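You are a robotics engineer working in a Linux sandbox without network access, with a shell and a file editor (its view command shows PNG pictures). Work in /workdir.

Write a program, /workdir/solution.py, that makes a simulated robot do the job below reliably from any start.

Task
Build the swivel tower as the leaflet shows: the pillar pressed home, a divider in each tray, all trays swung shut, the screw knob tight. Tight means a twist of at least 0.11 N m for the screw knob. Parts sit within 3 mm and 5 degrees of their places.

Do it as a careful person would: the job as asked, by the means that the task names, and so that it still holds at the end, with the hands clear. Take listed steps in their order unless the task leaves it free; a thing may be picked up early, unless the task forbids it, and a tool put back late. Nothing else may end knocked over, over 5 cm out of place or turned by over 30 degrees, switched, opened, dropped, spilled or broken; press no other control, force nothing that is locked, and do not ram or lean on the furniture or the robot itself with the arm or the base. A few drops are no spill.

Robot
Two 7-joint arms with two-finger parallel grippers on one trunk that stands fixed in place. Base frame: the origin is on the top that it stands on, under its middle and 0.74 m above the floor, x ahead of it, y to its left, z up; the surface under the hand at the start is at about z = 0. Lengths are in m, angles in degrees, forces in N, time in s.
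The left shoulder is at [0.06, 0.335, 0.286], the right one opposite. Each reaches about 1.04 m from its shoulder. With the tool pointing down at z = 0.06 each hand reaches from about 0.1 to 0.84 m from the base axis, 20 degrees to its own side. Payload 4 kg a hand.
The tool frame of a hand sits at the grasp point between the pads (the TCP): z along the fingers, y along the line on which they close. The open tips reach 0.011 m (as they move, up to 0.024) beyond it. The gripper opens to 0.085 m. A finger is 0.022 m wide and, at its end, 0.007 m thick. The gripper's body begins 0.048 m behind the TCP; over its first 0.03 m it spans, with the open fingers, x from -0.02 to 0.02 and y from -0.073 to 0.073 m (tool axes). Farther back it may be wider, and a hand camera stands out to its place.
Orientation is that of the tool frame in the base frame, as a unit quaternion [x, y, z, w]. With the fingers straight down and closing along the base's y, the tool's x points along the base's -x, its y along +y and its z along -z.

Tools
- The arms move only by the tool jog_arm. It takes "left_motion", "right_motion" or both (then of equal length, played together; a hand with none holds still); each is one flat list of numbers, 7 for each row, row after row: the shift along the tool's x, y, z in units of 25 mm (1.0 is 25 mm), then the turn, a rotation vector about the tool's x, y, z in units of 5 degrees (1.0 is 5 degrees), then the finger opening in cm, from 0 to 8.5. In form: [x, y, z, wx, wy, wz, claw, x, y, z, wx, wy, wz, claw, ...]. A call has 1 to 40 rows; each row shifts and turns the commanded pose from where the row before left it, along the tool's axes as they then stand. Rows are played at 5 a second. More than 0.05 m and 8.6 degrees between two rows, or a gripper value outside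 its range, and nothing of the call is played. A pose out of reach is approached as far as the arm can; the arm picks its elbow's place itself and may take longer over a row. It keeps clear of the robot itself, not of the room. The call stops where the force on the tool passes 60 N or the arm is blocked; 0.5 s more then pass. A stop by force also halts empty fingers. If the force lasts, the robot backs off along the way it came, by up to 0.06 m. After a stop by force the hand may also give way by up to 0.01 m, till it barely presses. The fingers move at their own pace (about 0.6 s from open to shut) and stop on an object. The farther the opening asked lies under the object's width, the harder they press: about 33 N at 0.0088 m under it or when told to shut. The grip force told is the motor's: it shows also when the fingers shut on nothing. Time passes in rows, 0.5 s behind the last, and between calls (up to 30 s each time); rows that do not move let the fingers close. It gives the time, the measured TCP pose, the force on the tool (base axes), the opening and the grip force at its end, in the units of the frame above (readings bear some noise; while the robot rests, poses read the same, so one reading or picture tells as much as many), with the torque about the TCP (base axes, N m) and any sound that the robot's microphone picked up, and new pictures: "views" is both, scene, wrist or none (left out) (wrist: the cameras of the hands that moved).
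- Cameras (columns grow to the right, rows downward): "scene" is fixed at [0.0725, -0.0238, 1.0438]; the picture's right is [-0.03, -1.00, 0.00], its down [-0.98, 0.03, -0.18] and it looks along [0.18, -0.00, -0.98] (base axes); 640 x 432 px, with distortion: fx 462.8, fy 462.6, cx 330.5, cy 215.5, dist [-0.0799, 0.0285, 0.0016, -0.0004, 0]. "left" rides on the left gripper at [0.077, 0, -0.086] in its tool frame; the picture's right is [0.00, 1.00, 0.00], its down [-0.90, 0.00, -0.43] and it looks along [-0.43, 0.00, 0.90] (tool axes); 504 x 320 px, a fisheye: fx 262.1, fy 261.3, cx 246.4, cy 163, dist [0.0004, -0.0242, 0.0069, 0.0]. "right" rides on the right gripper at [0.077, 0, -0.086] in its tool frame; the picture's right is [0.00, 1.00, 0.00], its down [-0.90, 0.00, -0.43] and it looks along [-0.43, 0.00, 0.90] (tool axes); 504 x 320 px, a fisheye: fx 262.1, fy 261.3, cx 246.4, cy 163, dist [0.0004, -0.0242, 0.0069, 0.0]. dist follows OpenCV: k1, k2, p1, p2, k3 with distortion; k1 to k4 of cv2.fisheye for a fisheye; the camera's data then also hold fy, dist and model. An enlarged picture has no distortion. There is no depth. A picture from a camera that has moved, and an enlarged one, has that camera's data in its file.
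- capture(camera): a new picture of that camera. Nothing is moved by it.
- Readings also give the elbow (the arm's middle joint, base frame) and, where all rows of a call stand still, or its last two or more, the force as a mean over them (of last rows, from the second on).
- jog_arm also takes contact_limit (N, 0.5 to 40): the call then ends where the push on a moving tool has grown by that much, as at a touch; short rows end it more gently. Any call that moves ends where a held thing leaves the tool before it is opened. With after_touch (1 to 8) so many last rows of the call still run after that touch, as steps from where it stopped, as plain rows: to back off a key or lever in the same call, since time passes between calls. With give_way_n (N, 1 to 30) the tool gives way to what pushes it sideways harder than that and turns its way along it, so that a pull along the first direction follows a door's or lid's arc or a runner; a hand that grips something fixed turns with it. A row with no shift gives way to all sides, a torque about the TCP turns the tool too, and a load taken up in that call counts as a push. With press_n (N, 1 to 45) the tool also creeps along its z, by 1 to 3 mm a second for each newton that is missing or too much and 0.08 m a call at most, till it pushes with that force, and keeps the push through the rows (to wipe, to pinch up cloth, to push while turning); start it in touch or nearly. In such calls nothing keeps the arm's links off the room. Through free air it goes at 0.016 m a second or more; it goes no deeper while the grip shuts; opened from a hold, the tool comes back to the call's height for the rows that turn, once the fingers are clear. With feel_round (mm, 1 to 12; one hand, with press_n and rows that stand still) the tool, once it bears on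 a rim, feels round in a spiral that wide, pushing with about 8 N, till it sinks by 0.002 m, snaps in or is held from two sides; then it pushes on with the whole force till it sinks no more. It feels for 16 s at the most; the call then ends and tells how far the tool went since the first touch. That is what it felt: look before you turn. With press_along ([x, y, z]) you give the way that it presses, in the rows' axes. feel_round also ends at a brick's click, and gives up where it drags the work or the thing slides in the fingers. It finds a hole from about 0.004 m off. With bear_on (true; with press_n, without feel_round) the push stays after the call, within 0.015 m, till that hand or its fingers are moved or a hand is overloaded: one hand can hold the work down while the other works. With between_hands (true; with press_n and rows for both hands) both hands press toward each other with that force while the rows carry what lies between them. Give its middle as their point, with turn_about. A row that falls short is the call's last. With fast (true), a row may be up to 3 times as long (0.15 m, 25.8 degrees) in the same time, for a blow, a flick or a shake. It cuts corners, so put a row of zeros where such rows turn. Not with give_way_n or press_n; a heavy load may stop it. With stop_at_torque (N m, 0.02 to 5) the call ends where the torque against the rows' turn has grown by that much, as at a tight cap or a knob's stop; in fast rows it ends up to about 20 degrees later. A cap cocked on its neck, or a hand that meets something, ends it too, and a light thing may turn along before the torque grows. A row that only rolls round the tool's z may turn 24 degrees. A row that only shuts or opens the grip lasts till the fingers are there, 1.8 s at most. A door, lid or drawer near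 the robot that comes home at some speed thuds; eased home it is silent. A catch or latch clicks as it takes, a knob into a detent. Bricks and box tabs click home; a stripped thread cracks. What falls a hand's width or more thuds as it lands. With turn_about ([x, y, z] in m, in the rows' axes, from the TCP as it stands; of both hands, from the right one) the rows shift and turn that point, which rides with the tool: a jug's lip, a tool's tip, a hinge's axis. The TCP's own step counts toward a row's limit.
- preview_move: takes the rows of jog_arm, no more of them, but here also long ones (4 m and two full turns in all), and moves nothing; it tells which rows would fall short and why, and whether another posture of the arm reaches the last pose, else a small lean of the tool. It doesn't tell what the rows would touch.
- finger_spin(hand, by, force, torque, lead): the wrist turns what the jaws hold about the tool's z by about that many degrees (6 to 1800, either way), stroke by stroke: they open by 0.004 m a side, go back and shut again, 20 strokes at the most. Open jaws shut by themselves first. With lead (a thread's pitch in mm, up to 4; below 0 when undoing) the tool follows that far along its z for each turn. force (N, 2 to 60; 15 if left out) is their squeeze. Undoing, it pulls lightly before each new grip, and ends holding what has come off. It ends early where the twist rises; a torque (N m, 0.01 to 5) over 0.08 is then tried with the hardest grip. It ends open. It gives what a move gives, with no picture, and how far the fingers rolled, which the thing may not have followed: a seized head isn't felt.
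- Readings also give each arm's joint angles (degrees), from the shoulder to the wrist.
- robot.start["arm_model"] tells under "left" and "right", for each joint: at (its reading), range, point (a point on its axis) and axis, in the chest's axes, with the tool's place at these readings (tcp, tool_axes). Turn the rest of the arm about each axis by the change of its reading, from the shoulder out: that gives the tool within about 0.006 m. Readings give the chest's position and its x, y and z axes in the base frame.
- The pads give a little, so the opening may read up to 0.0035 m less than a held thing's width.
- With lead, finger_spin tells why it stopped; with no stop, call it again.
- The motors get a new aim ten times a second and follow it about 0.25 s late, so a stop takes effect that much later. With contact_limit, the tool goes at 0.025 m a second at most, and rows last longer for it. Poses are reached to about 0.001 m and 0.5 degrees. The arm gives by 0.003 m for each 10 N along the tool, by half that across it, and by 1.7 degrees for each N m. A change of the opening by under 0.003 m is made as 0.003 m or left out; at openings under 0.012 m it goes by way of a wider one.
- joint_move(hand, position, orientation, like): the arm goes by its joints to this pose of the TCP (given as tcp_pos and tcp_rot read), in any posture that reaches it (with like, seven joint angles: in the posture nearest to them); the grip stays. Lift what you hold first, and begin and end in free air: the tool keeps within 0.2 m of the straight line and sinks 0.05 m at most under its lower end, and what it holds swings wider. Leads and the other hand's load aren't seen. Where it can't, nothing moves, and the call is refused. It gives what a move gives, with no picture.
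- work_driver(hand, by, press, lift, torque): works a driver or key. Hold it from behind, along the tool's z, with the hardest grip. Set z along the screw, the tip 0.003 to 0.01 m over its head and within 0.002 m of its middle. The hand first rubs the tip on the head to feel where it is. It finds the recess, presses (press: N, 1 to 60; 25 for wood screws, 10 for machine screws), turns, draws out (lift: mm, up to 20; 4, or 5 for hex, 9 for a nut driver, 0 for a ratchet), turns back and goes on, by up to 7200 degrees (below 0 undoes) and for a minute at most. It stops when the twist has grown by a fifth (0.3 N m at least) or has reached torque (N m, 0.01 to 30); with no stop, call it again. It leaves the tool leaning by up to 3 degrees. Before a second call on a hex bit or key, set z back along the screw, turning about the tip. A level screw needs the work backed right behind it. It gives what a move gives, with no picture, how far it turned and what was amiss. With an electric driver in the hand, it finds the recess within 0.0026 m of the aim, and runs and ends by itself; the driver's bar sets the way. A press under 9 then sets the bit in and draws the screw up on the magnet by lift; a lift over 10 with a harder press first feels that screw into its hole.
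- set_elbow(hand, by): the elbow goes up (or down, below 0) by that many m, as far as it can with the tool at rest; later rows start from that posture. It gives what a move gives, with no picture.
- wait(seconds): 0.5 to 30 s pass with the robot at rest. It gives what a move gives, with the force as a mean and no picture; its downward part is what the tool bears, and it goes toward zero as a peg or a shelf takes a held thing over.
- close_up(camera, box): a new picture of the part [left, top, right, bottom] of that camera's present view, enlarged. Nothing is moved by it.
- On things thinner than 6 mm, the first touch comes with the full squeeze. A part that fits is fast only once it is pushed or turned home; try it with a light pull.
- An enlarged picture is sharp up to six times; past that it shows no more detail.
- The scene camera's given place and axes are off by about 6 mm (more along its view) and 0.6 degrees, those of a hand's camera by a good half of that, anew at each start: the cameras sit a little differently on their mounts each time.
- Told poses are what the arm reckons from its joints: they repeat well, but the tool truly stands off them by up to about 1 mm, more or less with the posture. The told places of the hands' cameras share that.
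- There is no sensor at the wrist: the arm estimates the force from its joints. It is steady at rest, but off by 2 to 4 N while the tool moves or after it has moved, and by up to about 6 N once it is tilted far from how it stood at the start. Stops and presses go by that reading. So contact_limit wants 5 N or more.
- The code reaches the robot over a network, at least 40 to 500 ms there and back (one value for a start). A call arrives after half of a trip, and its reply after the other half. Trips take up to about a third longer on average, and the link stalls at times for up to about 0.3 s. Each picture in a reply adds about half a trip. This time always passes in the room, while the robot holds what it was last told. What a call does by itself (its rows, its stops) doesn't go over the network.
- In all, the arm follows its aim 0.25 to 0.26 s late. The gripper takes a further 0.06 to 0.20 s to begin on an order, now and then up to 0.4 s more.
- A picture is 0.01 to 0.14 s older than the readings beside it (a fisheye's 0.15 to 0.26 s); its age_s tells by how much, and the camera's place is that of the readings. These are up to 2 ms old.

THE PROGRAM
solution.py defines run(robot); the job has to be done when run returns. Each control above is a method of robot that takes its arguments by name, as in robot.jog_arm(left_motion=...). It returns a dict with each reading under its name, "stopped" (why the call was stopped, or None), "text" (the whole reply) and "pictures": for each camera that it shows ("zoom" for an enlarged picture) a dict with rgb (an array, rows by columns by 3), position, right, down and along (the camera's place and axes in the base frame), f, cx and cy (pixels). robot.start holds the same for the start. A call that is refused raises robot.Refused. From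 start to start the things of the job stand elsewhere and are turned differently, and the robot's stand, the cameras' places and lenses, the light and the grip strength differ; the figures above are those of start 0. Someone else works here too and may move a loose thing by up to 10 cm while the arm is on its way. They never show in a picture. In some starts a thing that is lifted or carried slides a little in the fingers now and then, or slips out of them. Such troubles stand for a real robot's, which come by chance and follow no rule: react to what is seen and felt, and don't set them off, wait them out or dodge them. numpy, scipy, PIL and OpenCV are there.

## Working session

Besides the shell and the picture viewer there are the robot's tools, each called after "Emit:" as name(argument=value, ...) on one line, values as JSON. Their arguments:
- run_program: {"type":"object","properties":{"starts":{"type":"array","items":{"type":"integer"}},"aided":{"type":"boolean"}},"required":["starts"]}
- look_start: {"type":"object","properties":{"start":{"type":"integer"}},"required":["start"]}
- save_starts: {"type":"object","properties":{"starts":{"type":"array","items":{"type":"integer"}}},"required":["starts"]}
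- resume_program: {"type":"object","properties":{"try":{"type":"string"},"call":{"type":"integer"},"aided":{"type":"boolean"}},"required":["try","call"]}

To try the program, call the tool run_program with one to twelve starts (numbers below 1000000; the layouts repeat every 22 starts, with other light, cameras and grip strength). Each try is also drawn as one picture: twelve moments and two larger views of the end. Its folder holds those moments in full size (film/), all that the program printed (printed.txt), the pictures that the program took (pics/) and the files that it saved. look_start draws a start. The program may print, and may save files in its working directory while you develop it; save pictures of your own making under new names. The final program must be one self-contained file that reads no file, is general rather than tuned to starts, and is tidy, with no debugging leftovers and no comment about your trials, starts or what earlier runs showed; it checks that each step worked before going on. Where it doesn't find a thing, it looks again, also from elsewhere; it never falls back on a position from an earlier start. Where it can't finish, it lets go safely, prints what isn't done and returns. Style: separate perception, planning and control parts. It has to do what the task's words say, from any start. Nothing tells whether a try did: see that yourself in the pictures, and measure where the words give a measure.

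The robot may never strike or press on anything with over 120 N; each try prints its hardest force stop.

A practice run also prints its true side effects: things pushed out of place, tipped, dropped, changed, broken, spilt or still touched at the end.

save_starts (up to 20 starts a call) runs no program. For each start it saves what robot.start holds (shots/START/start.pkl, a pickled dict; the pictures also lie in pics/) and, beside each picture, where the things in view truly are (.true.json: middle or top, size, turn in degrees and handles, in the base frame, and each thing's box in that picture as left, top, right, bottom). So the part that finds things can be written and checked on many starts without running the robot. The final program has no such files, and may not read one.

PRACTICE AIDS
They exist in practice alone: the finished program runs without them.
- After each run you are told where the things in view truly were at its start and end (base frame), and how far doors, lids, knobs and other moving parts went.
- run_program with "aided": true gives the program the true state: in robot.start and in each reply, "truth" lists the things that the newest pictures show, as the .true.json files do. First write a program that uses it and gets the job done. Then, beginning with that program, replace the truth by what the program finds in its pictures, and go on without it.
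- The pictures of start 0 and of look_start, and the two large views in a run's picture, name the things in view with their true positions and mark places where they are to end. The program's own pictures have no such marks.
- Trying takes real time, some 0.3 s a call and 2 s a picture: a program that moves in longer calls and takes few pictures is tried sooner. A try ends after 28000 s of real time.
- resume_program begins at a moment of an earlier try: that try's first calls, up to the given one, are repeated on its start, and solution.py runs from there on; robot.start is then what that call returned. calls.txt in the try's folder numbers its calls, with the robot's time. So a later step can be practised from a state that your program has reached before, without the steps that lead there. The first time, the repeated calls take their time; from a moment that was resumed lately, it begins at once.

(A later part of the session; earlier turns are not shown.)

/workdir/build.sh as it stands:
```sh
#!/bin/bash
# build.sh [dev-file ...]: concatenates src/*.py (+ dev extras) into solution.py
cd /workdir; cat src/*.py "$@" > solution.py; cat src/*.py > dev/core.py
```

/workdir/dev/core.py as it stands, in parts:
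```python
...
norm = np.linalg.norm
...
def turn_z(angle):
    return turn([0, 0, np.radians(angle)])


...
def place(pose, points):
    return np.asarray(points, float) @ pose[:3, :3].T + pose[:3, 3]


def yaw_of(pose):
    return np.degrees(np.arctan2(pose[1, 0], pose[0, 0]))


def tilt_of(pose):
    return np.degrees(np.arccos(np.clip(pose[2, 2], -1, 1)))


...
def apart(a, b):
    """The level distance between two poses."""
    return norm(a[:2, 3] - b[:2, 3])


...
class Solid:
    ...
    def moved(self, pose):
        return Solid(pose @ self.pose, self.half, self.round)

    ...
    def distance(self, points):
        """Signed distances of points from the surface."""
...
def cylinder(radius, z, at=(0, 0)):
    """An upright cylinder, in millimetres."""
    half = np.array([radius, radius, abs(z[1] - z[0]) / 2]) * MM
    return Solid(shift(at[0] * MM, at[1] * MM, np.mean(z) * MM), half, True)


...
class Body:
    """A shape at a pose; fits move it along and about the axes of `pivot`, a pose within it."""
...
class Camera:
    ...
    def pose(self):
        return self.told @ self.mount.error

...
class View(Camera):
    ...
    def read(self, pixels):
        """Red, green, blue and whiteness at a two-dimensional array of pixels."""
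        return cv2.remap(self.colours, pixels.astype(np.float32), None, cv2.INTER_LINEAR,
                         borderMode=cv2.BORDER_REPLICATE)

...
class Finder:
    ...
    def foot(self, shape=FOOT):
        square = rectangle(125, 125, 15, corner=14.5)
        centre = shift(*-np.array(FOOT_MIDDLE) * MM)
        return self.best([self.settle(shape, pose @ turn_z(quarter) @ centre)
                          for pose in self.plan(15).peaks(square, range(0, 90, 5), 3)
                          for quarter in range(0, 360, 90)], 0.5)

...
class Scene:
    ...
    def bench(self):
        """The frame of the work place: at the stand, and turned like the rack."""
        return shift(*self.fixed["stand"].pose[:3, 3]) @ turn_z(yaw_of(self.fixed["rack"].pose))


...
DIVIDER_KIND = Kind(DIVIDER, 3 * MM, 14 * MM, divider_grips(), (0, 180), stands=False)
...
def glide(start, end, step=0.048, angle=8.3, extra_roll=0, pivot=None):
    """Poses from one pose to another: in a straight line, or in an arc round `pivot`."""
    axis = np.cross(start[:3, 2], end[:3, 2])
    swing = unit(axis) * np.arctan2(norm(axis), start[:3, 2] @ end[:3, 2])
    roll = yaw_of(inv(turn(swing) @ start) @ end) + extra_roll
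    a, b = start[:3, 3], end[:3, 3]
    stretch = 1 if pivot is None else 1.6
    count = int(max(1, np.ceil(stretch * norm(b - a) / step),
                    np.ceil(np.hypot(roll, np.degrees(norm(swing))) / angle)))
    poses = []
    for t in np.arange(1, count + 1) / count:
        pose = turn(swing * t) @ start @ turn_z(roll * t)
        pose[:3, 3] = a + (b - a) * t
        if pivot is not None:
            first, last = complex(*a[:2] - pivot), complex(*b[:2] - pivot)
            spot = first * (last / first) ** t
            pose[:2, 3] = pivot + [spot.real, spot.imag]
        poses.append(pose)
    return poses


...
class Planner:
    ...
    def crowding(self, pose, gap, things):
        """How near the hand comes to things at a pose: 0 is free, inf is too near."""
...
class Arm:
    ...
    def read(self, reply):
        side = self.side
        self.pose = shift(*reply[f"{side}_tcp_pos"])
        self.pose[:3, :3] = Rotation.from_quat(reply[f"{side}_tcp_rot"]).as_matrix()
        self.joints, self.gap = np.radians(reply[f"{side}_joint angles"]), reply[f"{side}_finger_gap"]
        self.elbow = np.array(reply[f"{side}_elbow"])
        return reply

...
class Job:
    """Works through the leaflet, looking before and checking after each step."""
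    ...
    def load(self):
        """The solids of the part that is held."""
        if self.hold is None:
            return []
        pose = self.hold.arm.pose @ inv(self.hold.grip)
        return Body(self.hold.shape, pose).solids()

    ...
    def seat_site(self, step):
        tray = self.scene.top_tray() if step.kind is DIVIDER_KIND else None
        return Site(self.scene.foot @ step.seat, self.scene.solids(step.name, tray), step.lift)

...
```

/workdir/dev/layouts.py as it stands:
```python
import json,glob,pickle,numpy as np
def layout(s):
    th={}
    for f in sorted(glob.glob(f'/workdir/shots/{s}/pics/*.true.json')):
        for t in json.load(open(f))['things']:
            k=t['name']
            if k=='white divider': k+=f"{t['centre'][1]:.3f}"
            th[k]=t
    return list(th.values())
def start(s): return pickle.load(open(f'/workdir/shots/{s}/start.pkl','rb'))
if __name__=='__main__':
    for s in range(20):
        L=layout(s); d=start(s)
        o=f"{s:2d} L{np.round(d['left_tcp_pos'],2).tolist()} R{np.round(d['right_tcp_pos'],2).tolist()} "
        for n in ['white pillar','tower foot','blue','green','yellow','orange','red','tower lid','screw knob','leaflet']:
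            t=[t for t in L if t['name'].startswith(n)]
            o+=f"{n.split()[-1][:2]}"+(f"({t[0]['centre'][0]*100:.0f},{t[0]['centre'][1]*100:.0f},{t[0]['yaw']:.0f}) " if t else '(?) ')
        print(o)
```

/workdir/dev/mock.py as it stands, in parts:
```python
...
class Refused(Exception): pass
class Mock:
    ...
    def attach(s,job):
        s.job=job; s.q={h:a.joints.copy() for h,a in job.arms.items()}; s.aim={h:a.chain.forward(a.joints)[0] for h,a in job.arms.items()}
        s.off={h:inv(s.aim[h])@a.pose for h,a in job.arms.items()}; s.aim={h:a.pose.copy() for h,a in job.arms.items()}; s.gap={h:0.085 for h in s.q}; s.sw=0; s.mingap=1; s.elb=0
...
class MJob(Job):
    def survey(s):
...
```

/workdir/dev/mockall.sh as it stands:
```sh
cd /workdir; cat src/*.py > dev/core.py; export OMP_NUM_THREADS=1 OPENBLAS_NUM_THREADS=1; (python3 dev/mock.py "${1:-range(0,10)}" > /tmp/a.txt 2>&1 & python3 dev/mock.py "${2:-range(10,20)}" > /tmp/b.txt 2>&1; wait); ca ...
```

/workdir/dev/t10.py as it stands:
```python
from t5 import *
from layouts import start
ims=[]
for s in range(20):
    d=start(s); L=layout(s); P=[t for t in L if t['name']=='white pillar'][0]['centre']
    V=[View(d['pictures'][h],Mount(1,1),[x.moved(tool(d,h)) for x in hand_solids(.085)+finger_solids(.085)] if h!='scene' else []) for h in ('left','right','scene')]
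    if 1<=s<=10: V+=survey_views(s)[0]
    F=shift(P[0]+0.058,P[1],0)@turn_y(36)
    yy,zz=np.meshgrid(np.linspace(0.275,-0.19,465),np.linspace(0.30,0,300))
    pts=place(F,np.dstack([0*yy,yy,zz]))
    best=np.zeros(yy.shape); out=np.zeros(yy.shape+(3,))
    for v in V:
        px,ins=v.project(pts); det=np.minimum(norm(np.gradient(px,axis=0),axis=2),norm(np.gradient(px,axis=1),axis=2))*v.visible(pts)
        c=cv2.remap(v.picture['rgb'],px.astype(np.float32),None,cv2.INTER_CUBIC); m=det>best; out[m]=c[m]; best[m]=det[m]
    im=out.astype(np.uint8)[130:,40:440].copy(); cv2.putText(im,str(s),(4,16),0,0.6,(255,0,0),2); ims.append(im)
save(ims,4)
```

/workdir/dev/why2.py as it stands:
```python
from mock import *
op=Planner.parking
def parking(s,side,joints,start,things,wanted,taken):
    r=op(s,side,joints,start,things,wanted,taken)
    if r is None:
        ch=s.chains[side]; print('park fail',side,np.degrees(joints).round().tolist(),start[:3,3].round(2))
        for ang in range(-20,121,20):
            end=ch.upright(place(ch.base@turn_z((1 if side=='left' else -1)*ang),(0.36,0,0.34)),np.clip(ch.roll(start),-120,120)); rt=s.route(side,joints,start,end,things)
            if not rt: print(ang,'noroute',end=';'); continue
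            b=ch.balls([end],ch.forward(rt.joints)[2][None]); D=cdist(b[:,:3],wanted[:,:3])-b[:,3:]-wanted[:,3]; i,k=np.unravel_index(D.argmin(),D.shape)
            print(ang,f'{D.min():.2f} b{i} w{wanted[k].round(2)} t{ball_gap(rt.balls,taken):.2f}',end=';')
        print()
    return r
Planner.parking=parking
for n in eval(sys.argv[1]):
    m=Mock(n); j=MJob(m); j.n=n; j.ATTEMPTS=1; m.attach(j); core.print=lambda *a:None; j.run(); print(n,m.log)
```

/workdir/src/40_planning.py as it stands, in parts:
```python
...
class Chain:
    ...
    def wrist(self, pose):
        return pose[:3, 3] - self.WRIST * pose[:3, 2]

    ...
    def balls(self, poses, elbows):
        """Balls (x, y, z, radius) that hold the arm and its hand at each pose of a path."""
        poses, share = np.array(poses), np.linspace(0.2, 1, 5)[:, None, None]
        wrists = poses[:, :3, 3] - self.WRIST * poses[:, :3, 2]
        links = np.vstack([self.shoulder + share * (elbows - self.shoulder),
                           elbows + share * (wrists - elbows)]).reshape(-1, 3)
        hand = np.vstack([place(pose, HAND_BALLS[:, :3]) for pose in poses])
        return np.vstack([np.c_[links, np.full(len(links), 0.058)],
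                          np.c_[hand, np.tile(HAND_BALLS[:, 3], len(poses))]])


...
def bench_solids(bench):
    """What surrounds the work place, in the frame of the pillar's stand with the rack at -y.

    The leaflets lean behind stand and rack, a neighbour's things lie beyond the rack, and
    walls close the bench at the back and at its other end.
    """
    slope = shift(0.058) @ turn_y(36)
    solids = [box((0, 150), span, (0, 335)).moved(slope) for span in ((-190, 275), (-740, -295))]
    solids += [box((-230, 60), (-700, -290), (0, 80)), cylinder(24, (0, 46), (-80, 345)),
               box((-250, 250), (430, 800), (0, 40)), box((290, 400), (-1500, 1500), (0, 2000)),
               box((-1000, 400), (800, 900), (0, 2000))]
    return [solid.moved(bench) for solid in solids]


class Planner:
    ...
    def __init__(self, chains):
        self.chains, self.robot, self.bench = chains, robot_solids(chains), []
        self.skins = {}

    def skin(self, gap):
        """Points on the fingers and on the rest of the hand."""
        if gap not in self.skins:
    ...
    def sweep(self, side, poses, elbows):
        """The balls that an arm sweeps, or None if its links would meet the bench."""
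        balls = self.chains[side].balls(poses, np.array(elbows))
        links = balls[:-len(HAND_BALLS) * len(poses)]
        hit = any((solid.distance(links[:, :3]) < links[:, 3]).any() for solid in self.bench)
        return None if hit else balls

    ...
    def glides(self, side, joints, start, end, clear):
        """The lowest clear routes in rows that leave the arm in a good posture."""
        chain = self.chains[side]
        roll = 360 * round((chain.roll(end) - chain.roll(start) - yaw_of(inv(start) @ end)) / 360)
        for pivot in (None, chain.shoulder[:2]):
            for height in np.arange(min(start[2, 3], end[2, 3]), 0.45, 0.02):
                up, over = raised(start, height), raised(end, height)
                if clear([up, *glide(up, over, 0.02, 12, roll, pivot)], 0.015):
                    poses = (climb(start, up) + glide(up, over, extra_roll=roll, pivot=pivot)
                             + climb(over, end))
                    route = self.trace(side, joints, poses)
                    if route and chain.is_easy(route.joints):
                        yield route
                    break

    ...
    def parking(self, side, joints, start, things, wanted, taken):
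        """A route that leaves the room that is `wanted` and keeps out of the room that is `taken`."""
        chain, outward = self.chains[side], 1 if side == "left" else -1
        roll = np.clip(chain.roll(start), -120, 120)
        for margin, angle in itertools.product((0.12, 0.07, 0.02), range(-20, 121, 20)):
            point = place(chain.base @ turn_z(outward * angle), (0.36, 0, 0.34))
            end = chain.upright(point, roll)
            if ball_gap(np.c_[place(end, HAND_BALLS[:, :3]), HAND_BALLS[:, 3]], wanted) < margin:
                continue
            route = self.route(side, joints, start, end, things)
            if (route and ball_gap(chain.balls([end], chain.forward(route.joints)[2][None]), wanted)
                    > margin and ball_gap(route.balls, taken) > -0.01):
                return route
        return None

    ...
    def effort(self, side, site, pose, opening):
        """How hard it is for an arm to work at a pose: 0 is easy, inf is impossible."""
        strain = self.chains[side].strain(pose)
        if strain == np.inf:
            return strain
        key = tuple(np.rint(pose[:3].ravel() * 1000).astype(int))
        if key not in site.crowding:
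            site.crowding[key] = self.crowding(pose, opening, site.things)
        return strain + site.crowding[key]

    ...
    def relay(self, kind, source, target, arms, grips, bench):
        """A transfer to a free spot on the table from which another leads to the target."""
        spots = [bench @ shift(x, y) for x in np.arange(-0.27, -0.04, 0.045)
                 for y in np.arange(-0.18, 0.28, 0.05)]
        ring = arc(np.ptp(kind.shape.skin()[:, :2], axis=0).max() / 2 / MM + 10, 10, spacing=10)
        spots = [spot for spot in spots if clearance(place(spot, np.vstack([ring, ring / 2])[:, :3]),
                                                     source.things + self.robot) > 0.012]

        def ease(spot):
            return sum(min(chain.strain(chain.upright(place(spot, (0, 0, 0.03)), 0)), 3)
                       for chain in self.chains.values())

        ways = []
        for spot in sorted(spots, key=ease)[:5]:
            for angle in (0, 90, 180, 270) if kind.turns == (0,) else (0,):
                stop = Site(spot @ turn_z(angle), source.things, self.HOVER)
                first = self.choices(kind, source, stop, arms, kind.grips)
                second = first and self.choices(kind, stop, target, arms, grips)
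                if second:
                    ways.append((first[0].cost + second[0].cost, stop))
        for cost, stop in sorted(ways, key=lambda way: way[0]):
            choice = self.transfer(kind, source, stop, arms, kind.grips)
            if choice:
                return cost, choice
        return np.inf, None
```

View /workdir/dev/v.png

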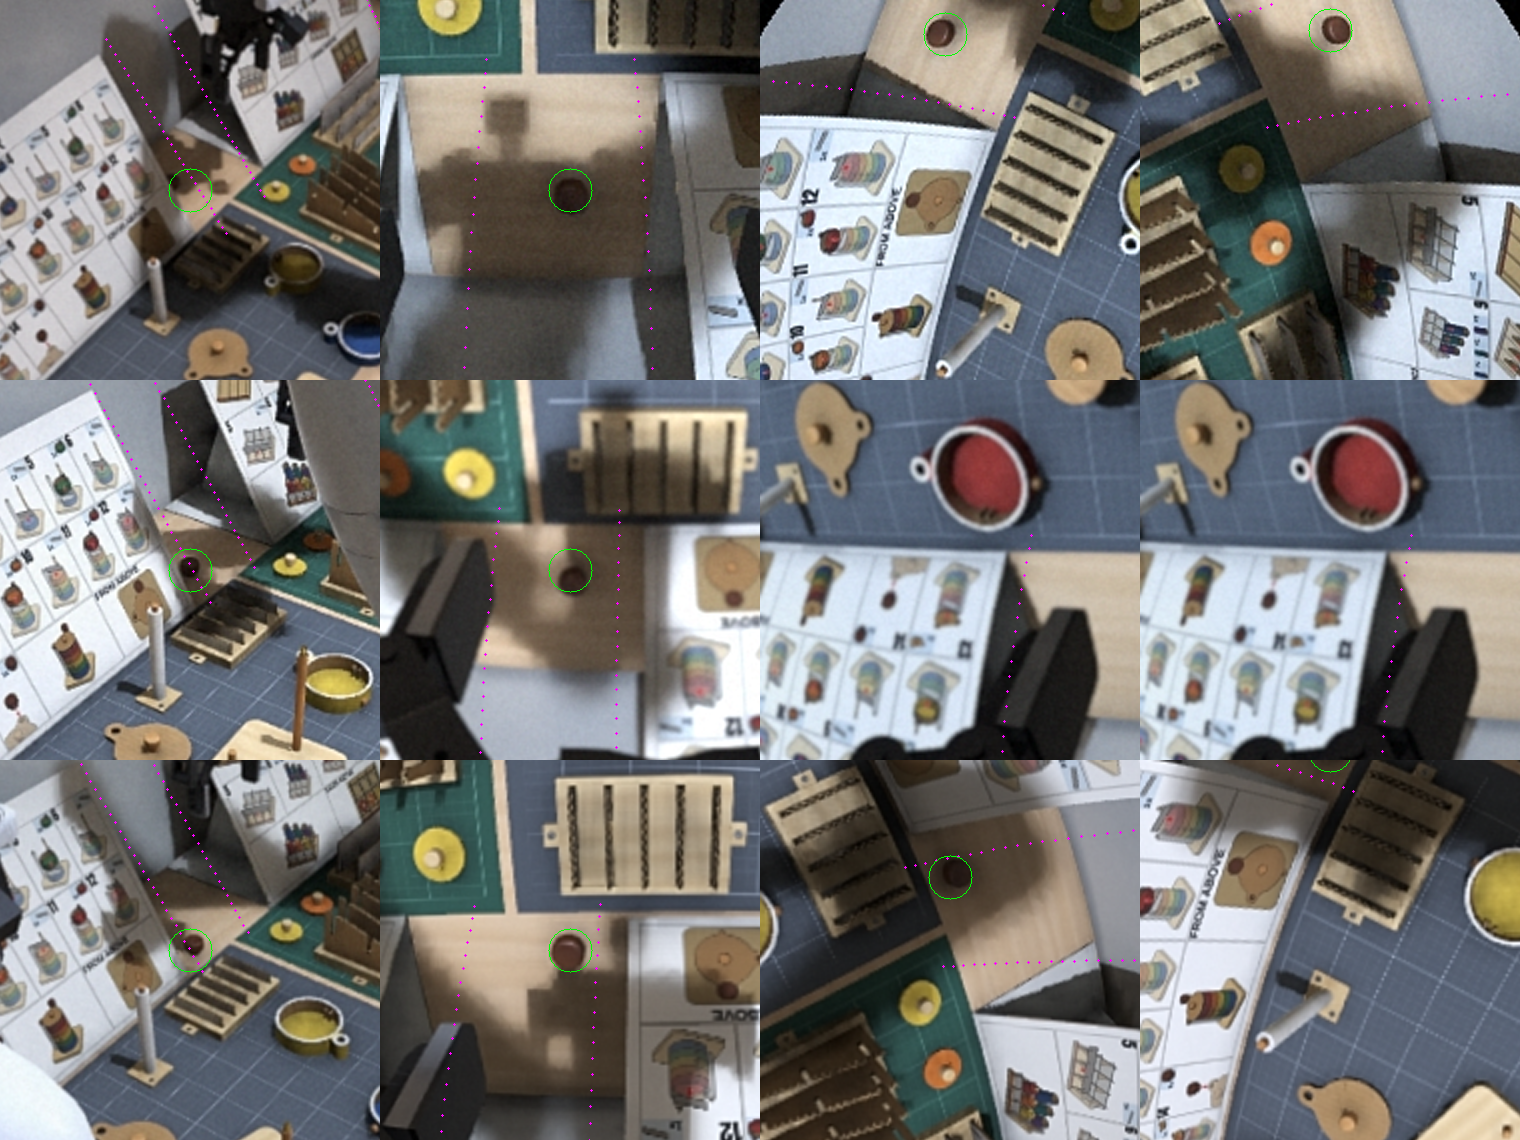

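```bash
cd /workdir && sed -e 's/np.linspace(0.275,-0.19,465),np.linspace(0.30,0,300)/np.linspace(-0.1,-0.5,200),np.linspace(0.36,0,180)/' -e 's/\[130:,40:440\]//' -e "s/cv2.putText(im/im[::6,[35,100,125]]=(255,0,255); cv2.putText(im/" -e 's/save(ims,4)/save(ims,7)/' dev/t10.py > dev/t13.py && python3 dev/t13.py
```

```text
(no output)
```

View /workdir/dev/v.png

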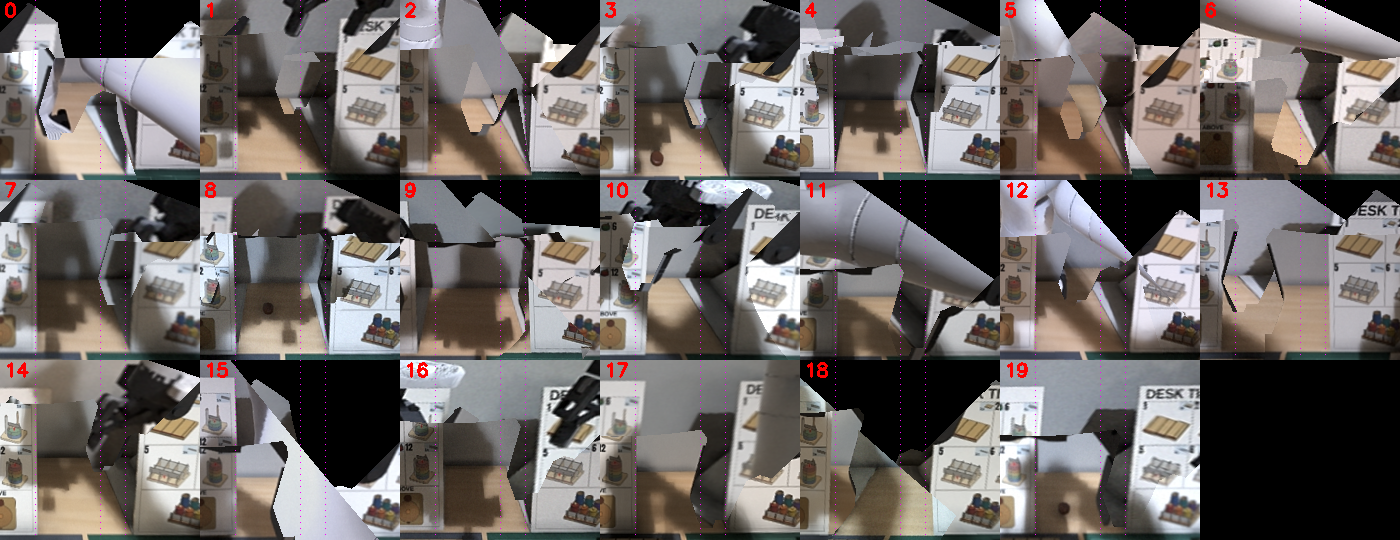

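```bash
cd /workdir && python3 - <<'E'
L='src/40_planning.py'; s=open(L).read()
s=s.replace("((-190, 275), (-740, -295))","((-178, 258), (-790, -350))")
s=s.replace('''        self.skins = {}
''','''        self.skins = {}
        self.neighbour = {side: cylinder(60, (200, 720)).moved(chains[other].base)
                          for side, other in itertools.permutations(chains)}
''')
s=s.replace('''        """The balls that an arm sweeps, or None if its links would meet the bench."""''','''        """The balls that an arm sweeps, or None if it would meet the bench or the other arm."""''')
s=s.replace("        return None if hit else balls","        hit |= (self.neighbour[side].distance(balls[:, :3]) < balls[:, 3] + 0.015).any()\n        return None if hit else balls")
s=s.replace('''        strain = self.chains[side].strain(pose)
        if strain == np.inf:
            return strain
''','''        chain = self.chains[side]
        strain, room = chain.strain(pose), self.neighbour[side].distance(chain.wrist(pose))
        if strain == np.inf or room < 0.1:
            return np.inf
        strain += max((0.17 - room) / 0.05, 0) ** 2
''')
s=s.replace('''        for margin, angle in itertools.product((0.12, 0.07, 0.02), range(-20, 121, 20)):
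            point = place(chain.base @ turn_z(outward * angle), (0.36, 0, 0.34))''','''        for margin, out, angle in itertools.product((0.12, 0.06, 0.01), (0.38, 0.5),
                                                    range(-20, 121, 20)):
            point = place(chain.base @ turn_z(outward * angle), (out, 0, 0.32))''')
open(L,'w').write(s)
E
bash dev/mockall.sh
```

```text
Traceback (most recent call last):
  File "/workdir/dev/mock.py", line 61, in <module>
    j.run(); print(n,*m.log,f'| T{m.t:.0f} c{time.time()-t0:.0f} sw{m.sw:.0f} e{m.elb} g{m.mingap*1000:.0f}',flush=True)
    ~~~~~^^
  File "/workdir/dev/core.py", line 1535, in run
    self.perform(step)
    ~~~~~~~~~~~~^^^^^^
  File "/workdir/dev/core.py", line 1546, in perform
    self.fetch(step)
    ~~~~~~~~~~^^^^^^
  File "/workdir/dev/core.py", line 1726, in fetch
    self.make_room(arm, transfer.balls, 0.09)
    ~~~~~~~~~~~~~~^^^^^^^^^^^^^^^^^^^^^^^^^^^
  File "/workdir/dev/core.py", line 1676, in make_room
    other.take(route)
    ~~~~~~~~~~^^^^^^^
  File "/workdir/dev/core.py", line 1419, in take
    self.follow(way)
    ~~~~~~~~~~~^^^^^
  File "/workdir/dev/core.py", line 1411, in follow
    short = self.play([*poses, poses[-1]])[1]
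            ~~~~~~~~~^^^^^^^^^^^^^^^^^^^^^
  File "/workdir/dev/core.py", line 1396, in play
    reply = self.robot.jog_arm(**{f"{self.side}_motion": self.rows(part)}, **options)
  File "/workdir/dev/mock.py", line 23, in jog_arm
    assert norm(r[:3])*.025<=0.05 and (norm(r[3:6])*5<=8.6 or (norm(r[:5])<1e-6 and abs(r[5])*5<=24)),r
           ^^^^^^^^^^^^^^^^^^^^^^^^^^^^^^^^^^^^^^^^^^^^^^^^^^^^^^^^^^^^^^^^^^^^^^^^^^^^^^^^^^^^^^^^^^
AssertionError: [ 1.801 -0.872 -0.214  0.     0.     1.548  2.5  ]
10 piL0 [blue tray: no arm can bring it to its place] [Stopped, as the blue tray would not go into its place. Not d] | T48 c2 sw119 e1 g134
11 piR0 blR2 [d blue tray: no arm can bring it to its place] [Stopped, as the d blue tray would not go into its place. Not] | T69 c2 sw77 e1 g77
12 piL0 blL1 dL1 grR1 dL1 yeL0 dL1 orL0 dR1 reR0 dR0 liL0 knR0 | T357 c9 sw90 e3 g66
13 piL0 blL1 dL1 grL0 dL2 yeL1 dL2 orL0 dL1 reL0 dL0 liL0 knL0 | T313 c6 sw72 e2 g135
14 piL0 blL1 dL1 grR0 dL1 yeL0 dL2 orR0 dR1 reL0 dR0 liL0 knL1> knR0 | T392 c14 sw77 e6 g60
15 piR1 blR1 dL1 grL1 dL1 yeR0 dR1 orL1 dR1 reL0 dR0 liL0 knR2 | T333 c7 sw79 e0 g63
Traceback (most recent call last):
  File "/workdir/dev/mock.py", line 61, in <module>
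    j.run(); print(n,*m.log,f'| T{m.t:.0f} c{time.time()-t0:.0f} sw{m.sw:.0f} e{m.elb} g{m.mingap*1000:.0f}',flush=True)
    ~~~~~^^
  File "/workdir/dev/core.py", line 1535, in run
    self.perform(step)
    ~~~~~~~~~~~~^^^^^^
  File "/workdir/dev/core.py", line 1546, in perform
    self.fetch(step)
    ~~~~~~~~~~^^^^^^
  File "/workdir/dev/core.py", line 1726, in fetch
    self.make_room(arm, transfer.balls, 0.09)
    ~~~~~~~~~~~~~~^^^^^^^^^^^^^^^^^^^^^^^^^^^
  File "/workdir/dev/core.py", line 1676, in make_room
    other.take(route)
    ~~~~~~~~~~^^^^^^^
  File "/workdir/dev/core.py", line 1419, in take
    self.follow(way)
    ~~~~~~~~~~~^^^^^
  File "/workdir/dev/core.py", line 1411, in follow
    short = self.play([*poses, poses[-1]])[1]
            ~~~~~~~~~^^^^^^^^^^^^^^^^^^^^^
  File "/workdir/dev/core.py", line 1396, in play
    reply = self.robot.jog_arm(**{f"{self.side}_motion": self.rows(part)}, **options)
  File "/workdir/dev/mock.py", line 23, in jog_arm
    assert norm(r[:3])*.025<=0.05 and (norm(r[3:6])*5<=8.6 or (norm(r[:5])<1e-6 and abs(r[5])*5<=24)),r
           ^^^^^^^^^^^^^^^^^^^^^^^^^^^^^^^^^^^^^^^^^^^^^^^^^^^^^^^^^^^^^^^^^^^^^^^^^^^^^^^^^^^^^^^^^^
AssertionError: [-1.942 -0.549 -0.096 -0.157  0.111  1.165  1.2  ]
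```

```bash
cd /workdir && python3 - <<'E'
L='src/40_planning.py'; s=open(L).read()
s=s.replace('''    stretch = 1 if pivot is None else 1.6
    count = int(max(1, np.ceil(stretch * norm(b - a) / step),
                    np.ceil(np.hypot(roll, np.degrees(norm(swing))) / angle)))
''','''    length = norm(b - a)
    if pivot is not None:
        first, last = complex(*a[:2] - pivot), complex(*b[:2] - pivot)
        length = np.hypot(abs(np.log(last / first)) * max(abs(first), abs(last)), b[2] - a[2])
    count = int(np.ceil(max(1, length / step, np.hypot(roll, np.degrees(norm(swing))) / angle)))
''').replace('''            first, last = complex(*a[:2] - pivot), complex(*b[:2] - pivot)
            spot''','''            spot''')
open(L,'w').write(s)
E
cat src/*.py > dev/core.py; python3 dev/why.py 10 'blue tray' 6 | cut -c1-200 | head -14;  python3 dev/why.py 11 'divider of the blue tray' 6 | cut -c1-200 | head -12
```

```text
{'left': [56.0, 12.0, -7.0, 115.0, 2.0, 53.0, -122.0], 'right': [-1.0, 10.0, -1.0, 93.0, 0.0, 77.0, -119.0]} src [ 0.062 -0.187  0.   ] tgt [ 0.229 -0.016  0.015]
choices 0 []
blue tray: no arm can bring it to its place
Stopped, as the blue tray would not go into its place. Not done: blue tray, divider of the blue tray, green tray, divider of the green tray, yellow tray, divider of the yellow tray, orange tray, divid
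{'left': [-100.0, 10.0, 0.0, 93.0, -0.0, 77.0, 120.0], 'right': [84.0, 55.0, 33.0, 44.0, -26.0, 87.0, -104.0]} src [0.48  0.067 0.008] tgt [0.221 0.262 0.018]
choices 0 []
divider of the blue tray: no arm can bring it to its place
Stopped, as the divider of the blue tray would not go into its place. Not done: divider of the blue tray, green tray, divider of the green tray, yellow tray, divider of the yellow tray, orange tray, d
```

```bash
cd /workdir && python3 - <<'E'
L='src/40_planning.py'; s=open(L).read()
s=s.replace("room < 0.1:","room < 0.075:").replace("max((0.17 - room) / 0.05, 0) ** 2","max((0.16 - room) / 0.05, 0) ** 2")
s=s.replace('''np.arange(-0.27, -0.04, 0.045)
                 for y in np.arange(-0.18, 0.28, 0.05)]''','''np.arange(-0.36, -0.02, 0.03)
                 for y in np.arange(-0.2, 0.36, 0.03)]''')
s=s.replace("source.things + self.robot) > 0.012]","source.things + self.robot + self.bench) > 0.005]")
s=s.replace('''        ways = []
        for spot in sorted(spots, key=ease)[:5]:
''','''        ways, chosen = [], []
        for spot in sorted(spots, key=ease):
            if len(chosen) < 5 and all(apart(spot, other) > 0.07 for other in chosen):
                chosen.append(spot)
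        for spot in chosen:
''')
open(L,'w').write(s)
E
bash dev/mockall.sh
```

```text
0 piR0 blL0 dL1 grR1 dL1 yeR0 dL1 orR0 dR1 reL0 dR0 liR0 knR0 | T357 c13 sw71 e3 g48
1 piR0 blL3 dL1 grR1 dR1 yeL0 dL1 orL0 dR1 reR0 dR0 liR0 knL0 | T383 c15 sw119 e5 g61
2 piR0 blL0 dL1 grL1 dL1 yeL0 dL1 orR0 dR0 reL0 dR0 liR0 knR0 | T357 c11 sw76 e5 g99
3 piL0 blL1 dL1 grR0 dL1 yeL0 dL1 orR0 dR1 reR0 dR0 liR0 knR1 | T357 c12 sw118 e3 g62
4 piL0 blL2 dL2 grR1 dL2 yeL1 dL3 orL0 dR1 reR0 dR0 liL0 knL0 | T355 c11 sw138 e2 g59
5 piL0 blL1 dR1 grR1 dR1 yeR0 dR1 orR0 dR1 reL0 dR0 liR0 knR0 | T331 c12 sw67 e2 g23
6 piL0 blR0 dL1 grL2 dL1 yeR0 dR1 orL1> orR0 dR1 reL0 dR0 liL0 knL2> knL0 | T414 c19 sw79 e4 g80
7 piL0 blL0 dL1 grR1 dL1 yeR0 dL1 orL0 dR1 reL0 dR0 liR0 knR0 | T361 c13 sw118 e5 g35
8 piL0 blL1 dL1 grR1 dL1 yeR0 dL1 orL0 dR1 reL0 dR0 liR0 knR2> knR0 | T385 c14 sw72 e3 g49
9 piR1 blR1 dR2 grR1 dR2 yeR0 dR2 orL1 dR1 reR0 dR0 liR0 knR1> knL0 | T370 c10 sw92 e2 g71
10 piL0 blL1> blL0 dL1 grR1 dL1 yeL0 dL1 orR0 dR1 reR0 dR0 liR0 knL3 | T382 c22 sw119 e4 g15
11 piR0 blR1 [d blue tray: no arm can bring it to its place] [Stopped, as the d blue tray would not go into its place. Not] | T69 c2 sw77 e1 g77
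12 piL0 blL1 dL1 grR1 dL1 yeL0 dL1 orL0 dR1 reR0 dR0 liL0 knR0 | T357 c13 sw90 e3 g66
13 piL0 blL1 dL1 grL0 dL2 yeL1 dL2 orL0 dL1 reL0 dL0 liL0 knL0 | T313 c8 sw72 e2 g135
14 piL0 blL1 dL1 grR0 dL1 yeL0 dL2 orR0 dR1 reL0 dR0 liL0 knL1> knR0 | T391 c16 sw77 e6 g60
15 piR0 blR1 dL1 grL1 dL1 yeR0 dR1 orL1 dR1 reL0 dR0 liL0 knR1 | T334 c9 sw81 e0 g57
16 piR0 blL1 dR2 grL1 dR1 yeR1 dR1 orL0 dR1 reL0 dR0 liR0 knR0 | T379 c9 sw137 e4 g83
17 piL0 blR0 dL1 grL1 dL1 yeR0 dR1 orL1 dR1 reL0 dR0 liL0 knL0 | T367 c9 sw95 e4 g125
18 piR0 blL4 dL2 grR2 [green tray: the left arm cannot get out of the way] [Stopped, as the green tray would not go into its place. Not ] | T94 c9 sw70 e1 g20
19 piL0 blR0 dR2 grL1 dR2 yeR0 dR2 orR2 dL1 reL0 dL0 liL0 knR0 | T310 c7 sw59 e0 g50
```

```bash
cd /workdir && cat > dev/t14.py <<'E'
from mock import *
for n in (11,4,18,9):
    m=Mock(n); j=MJob(m); j.n=n; m.attach(j); j.survey(); sc=j.scene; pl=j.planner
    print(n,sc.foot[:2,3],round(yaw_of(sc.foot)))
    for st in j.steps[:2]: sc.built[st.name]=Body(st.kind.shape,st.seat); del sc.loose[st.name]
    site=j.seat_site(j.steps[2])
    for g,c in DIVIDER_KIND.grips:
        p=site.pose@g; cr=pl.crowding(p,0.014,site.things)
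        if cr<np.inf: print('  ',g[:3,3]*1000,round(180-tilt_of(g)),'cam',round(g[0,0]),f'crowd {cr:.1f}',[(h[0],round(ch.strain(p),1),round(float(pl.neighbour[h].distance(ch.wrist(p)))+0.06,3)) for h,ch in pl.chains.items()])
E
python3 dev/t14.py; python3 dev/why2.py '[18]' | cut -c1-520
```

```text
11 [0.221 0.262] 166
   [18.489  0.    35.179] 6 cam -1 crowd 1.3 [('l', inf, 0.614), ('r', 0.0, 0.125)]
4 [ 0.199 -0.126] -79
   [18.489  0.    35.179] 6 cam -1 crowd 1.3 [('l', 2.0, 0.214), ('r', inf, 0.527)]
   [18.489 -0.    35.179] 6 cam 1 crowd 1.3 [('l', 0.0, 0.214), ('r', inf, 0.527)]
   [17.95  0.   35.09] 12 cam -1 crowd 1.2 [('l', 2.0, 0.198), ('r', inf, 0.559)]
   [17.95 -0.   35.09] 12 cam 1 crowd 1.2 [('l', 0.0, 0.198), ('r', inf, 0.559)]
   [16.961  0.    35.469] 17 cam -1 crowd 0.7 [('l', 2.0, 0.187), ('r', inf, 0.584)]
   [16.961 -0.    35.469] 17 cam 1 crowd 0.7 [('l', 0.0, 0.187), ('r', inf, 0.584)]
   [15.684  0.    35.751] 24 cam -1 crowd 0.1 [('l', 2.1, 0.178), ('r', inf, 0.618)]
   [15.684 -0.    35.751] 24 cam 1 crowd 0.1 [('l', 0.0, 0.178), ('r', inf, 0.618)]
   [11.905  0.    35.62 ] 30 cam -1 crowd 0.1 [('l', 2.1, 0.175), ('r', inf, 0.643)]
   [11.905 -0.    35.62 ] 30 cam 1 crowd 0.1 [('l', 0.0, 0.175), ('r', inf, 0.643)]
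18 [ 0.214 -0.086] -102
   [18.489  0.    35.179] 6 cam -1 crowd 1.3 [('l', 0.2, 0.242), ('r', 0.6, 0.487)]
   [18.489 -0.    35.179] 6 cam 1 crowd 1.3 [('l', 0.0, 0.242), ('r', 1.1, 0.487)]
   [17.95  0.   35.09] 12 cam -1 crowd 1.2 [('l', 0.3, 0.214), ('r', inf, 0.515)]
   [17.95 -0.   35.09] 12 cam 1 crowd 1.2 [('l', 0.0, 0.214), ('r', inf, 0.515)]
   [16.961  0.    35.469] 17 cam -1 crowd 0.7 [('l', 0.3, 0.192), ('r', inf, 0.537)]
   [16.961 -0.    35.469] 17 cam 1 crowd 0.7 [('l', 0.0, 0.192), ('r', inf, 0.537)]
   [15.684  0.    35.751] 24 cam -1 crowd 0.1 [('l', 0.5, 0.164), ('r', inf, 0.568)]
   [15.684 -0.    35.751] 24 cam 1 crowd 0.1 [('l', 0.0, 0.164), ('r', inf, 0.568)]
   [11.905  0.    35.62 ] 30 cam -1 crowd 0.1 [('l', 0.6, 0.145), ('r', inf, 0.591)]
   [11.905 -0.    35.62 ] 30 cam 1 crowd 0.1 [('l', 0.0, 0.145), ('r', inf, 0.591)]
9 [ 0.287 -0.31 ] 13
   [18.489  0.    35.179] 6 cam -1 crowd 1.3 [('l', 0.5, 0.279), ('r', 1.9, 0.687)]
   [18.489 -0.    35.179] 6 cam 1 crowd 1.3 [('l', 0.5, 0.279), ('r', 0.0, 0.687)]
   [17.95  0.   35.09] 12 cam -1 crowd 1.2 [('l', 0.6, 0.31), ('r', 2.0, 0.693)]
   [17.95 -0.   35.09] 12 cam 1 crowd 1.2 [('l', 0.6, 0.31), ('r', 0.0, 0.693)]
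   [16.961  0.    35.469] 17 cam -1 crowd 0.7 [('l', 0.8, 0.335), ('r', 2.0, 0.699)]
   [16.961 -0.    35.469] 17 cam 1 crowd 0.7 [('l', 0.8, 0.335), ('r', 0.0, 0.699)]
   [15.684  0.    35.751] 24 cam -1 crowd 0.1 [('l', 1.1, 0.369), ('r', 2.1, 0.709)]
   [15.684 -0.    35.751] 24 cam 1 crowd 0.1 [('l', 1.1, 0.369), ('r', 0.0, 0.709)]
   [11.905  0.    35.62 ] 30 cam -1 crowd 0.1 [('l', inf, 0.394), ('r', 2.2, 0.717)]
   [11.905 -0.    35.62 ] 30 cam 1 crowd 0.1 [('l', inf, 0.394), ('r', 0.0, 0.717)]
park fail left [80.0, 30.0, 12.0, 88.0, -3.0, 68.0, -147.0] [ 0.21 -0.1   0.2 ]
-20 -0.03 b6 w[0.18 0.26 0.61 0.06] t0.18;0 -0.02 b3 w[0.18 0.25 0.61 0.06] t0.18;20 -0.03 b3 w[0.18 0.26 0.61 0.06] t0.18;40 -0.02 b3 w[0.18 0.26 0.61 0.06] t0.18;60 -0.01 b3 w[0.19 0.27 0.6  0.06] t0.18;80 noroute;100 noroute;120 noroute;
18 ['piR0', 'blL4', 'dL2', 'grR2']
```

```bash
cd /workdir && python3 - <<'E'
L='src/40_planning.py'; s=open(L).read()
s=s.replace("room < 0.075:","room < 0.06:").replace("balls[:, 3] + 0.015).any()","balls[:, 3] + 0.005).any()").replace("np.full(len(links), 0.058)","np.full(len(links), 0.05)").replace("(0.12, 0.06, 0.01)","(0.12, 0.06, 0.02, 0)")
open(L,'w').write(s)
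E
cat > dev/rec.py <<'E'


# ---------------------------------------------------------------- dev recorder
import pickle as _pk, os as _os, sys as _sys, time as _time, traceback as _tb
class _Rec:
    def __init__(s, robot, past=None):
        s._r, s.Refused, s._past, s._f, s._n = robot, robot.Refused, list(past or []), open("log.pkl", "wb"), 0
        s.start = s._past.pop(0)[2] if s._past else robot.start
        s._save("start", {}, s.start)
    def _save(s, name, kw, reply):
        if isinstance(reply, dict) and reply.get("pictures"):
            reply = dict(reply, pictures={k: dict(p, rgb=cv2.imencode(".png", p["rgb"], [cv2.IMWRITE_PNG_COMPRESSION, 1])[1]) for k, p in reply["pictures"].items()})
        _pk.dump((name, kw, reply), s._f); s._f.flush()
    def __getattr__(s, name):
        def call(**kw):
            if s._past:
                was, _, reply = s._past.pop(0)
                assert was == name, (was, name, s._n)
            else:
                try: reply = getattr(s._r, name)(**kw)
                except s.Refused as e: reply = str(e)
            s._n += 1; s._save(name, kw, reply)
            if isinstance(reply, str): raise s.Refused(reply)
            return reply
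        return call
def _load(path):
    out = []
    with open(path, "rb") as f:
        while True:
            try: name, kw, r = _pk.load(f)
            except EOFError: return out
            if isinstance(r, dict):
                for p in (r.get("pictures") or {}).values(): p["rgb"] = cv2.imdecode(p["rgb"], cv2.IMREAD_COLOR)
            out.append((name, kw, r))
RESUME = None
def run(robot):
    past = _load(RESUME[0])[:RESUME[1] + 1] if RESUME else None
    Job(_Rec(robot, past)).run()
E
bash dev/mockall.sh '[11,18,4]' '[10,6,1]'; ./build.sh dev/rec.py
```

```text
11 piR0 blR1 dR6 grL0> grR1 dR6 yeR0 dR6 orL2 dR1 reL1 dL1 liL1 [lid: the left arm has no free way] [Stopped, as the lid would not go into its place. Not done: l] | T349 c17 sw80 e2 g23
18 piR0 blL4 dL2 grR2 dL2 yeR0 dL2 orR0 dR1 reR0 dR0 liL0 knR0 | T375 c18 sw70 e2 g22
4 piL0 blL2 dL2 grR1 dL2 yeL1 dL3 orL0 dR1 reR0 dR0 liL0 knL0 | T356 c11 sw138 e3 g60
10 piL0 blL1> blL0 dL1 grR1 dL1 yeL0 dL1 orR0 dR1 reR0 dR0 liR0 knL3 | T372 c17 sw119 e3 g21
6 piL0 blR0 dL1 grL2 dL1 yeR0 dR1 orL1> orR0 dR1 reL0 dR0 liL0 knR2> knL0 | T400 c18 sw72 e1 g61
1 piR0 blL3 dL1 grR1 dR1 yeL0 dL1 orL0 dR1 reR0 dR0 liR0 knL0 | T383 c11 sw119 e5 g62
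```

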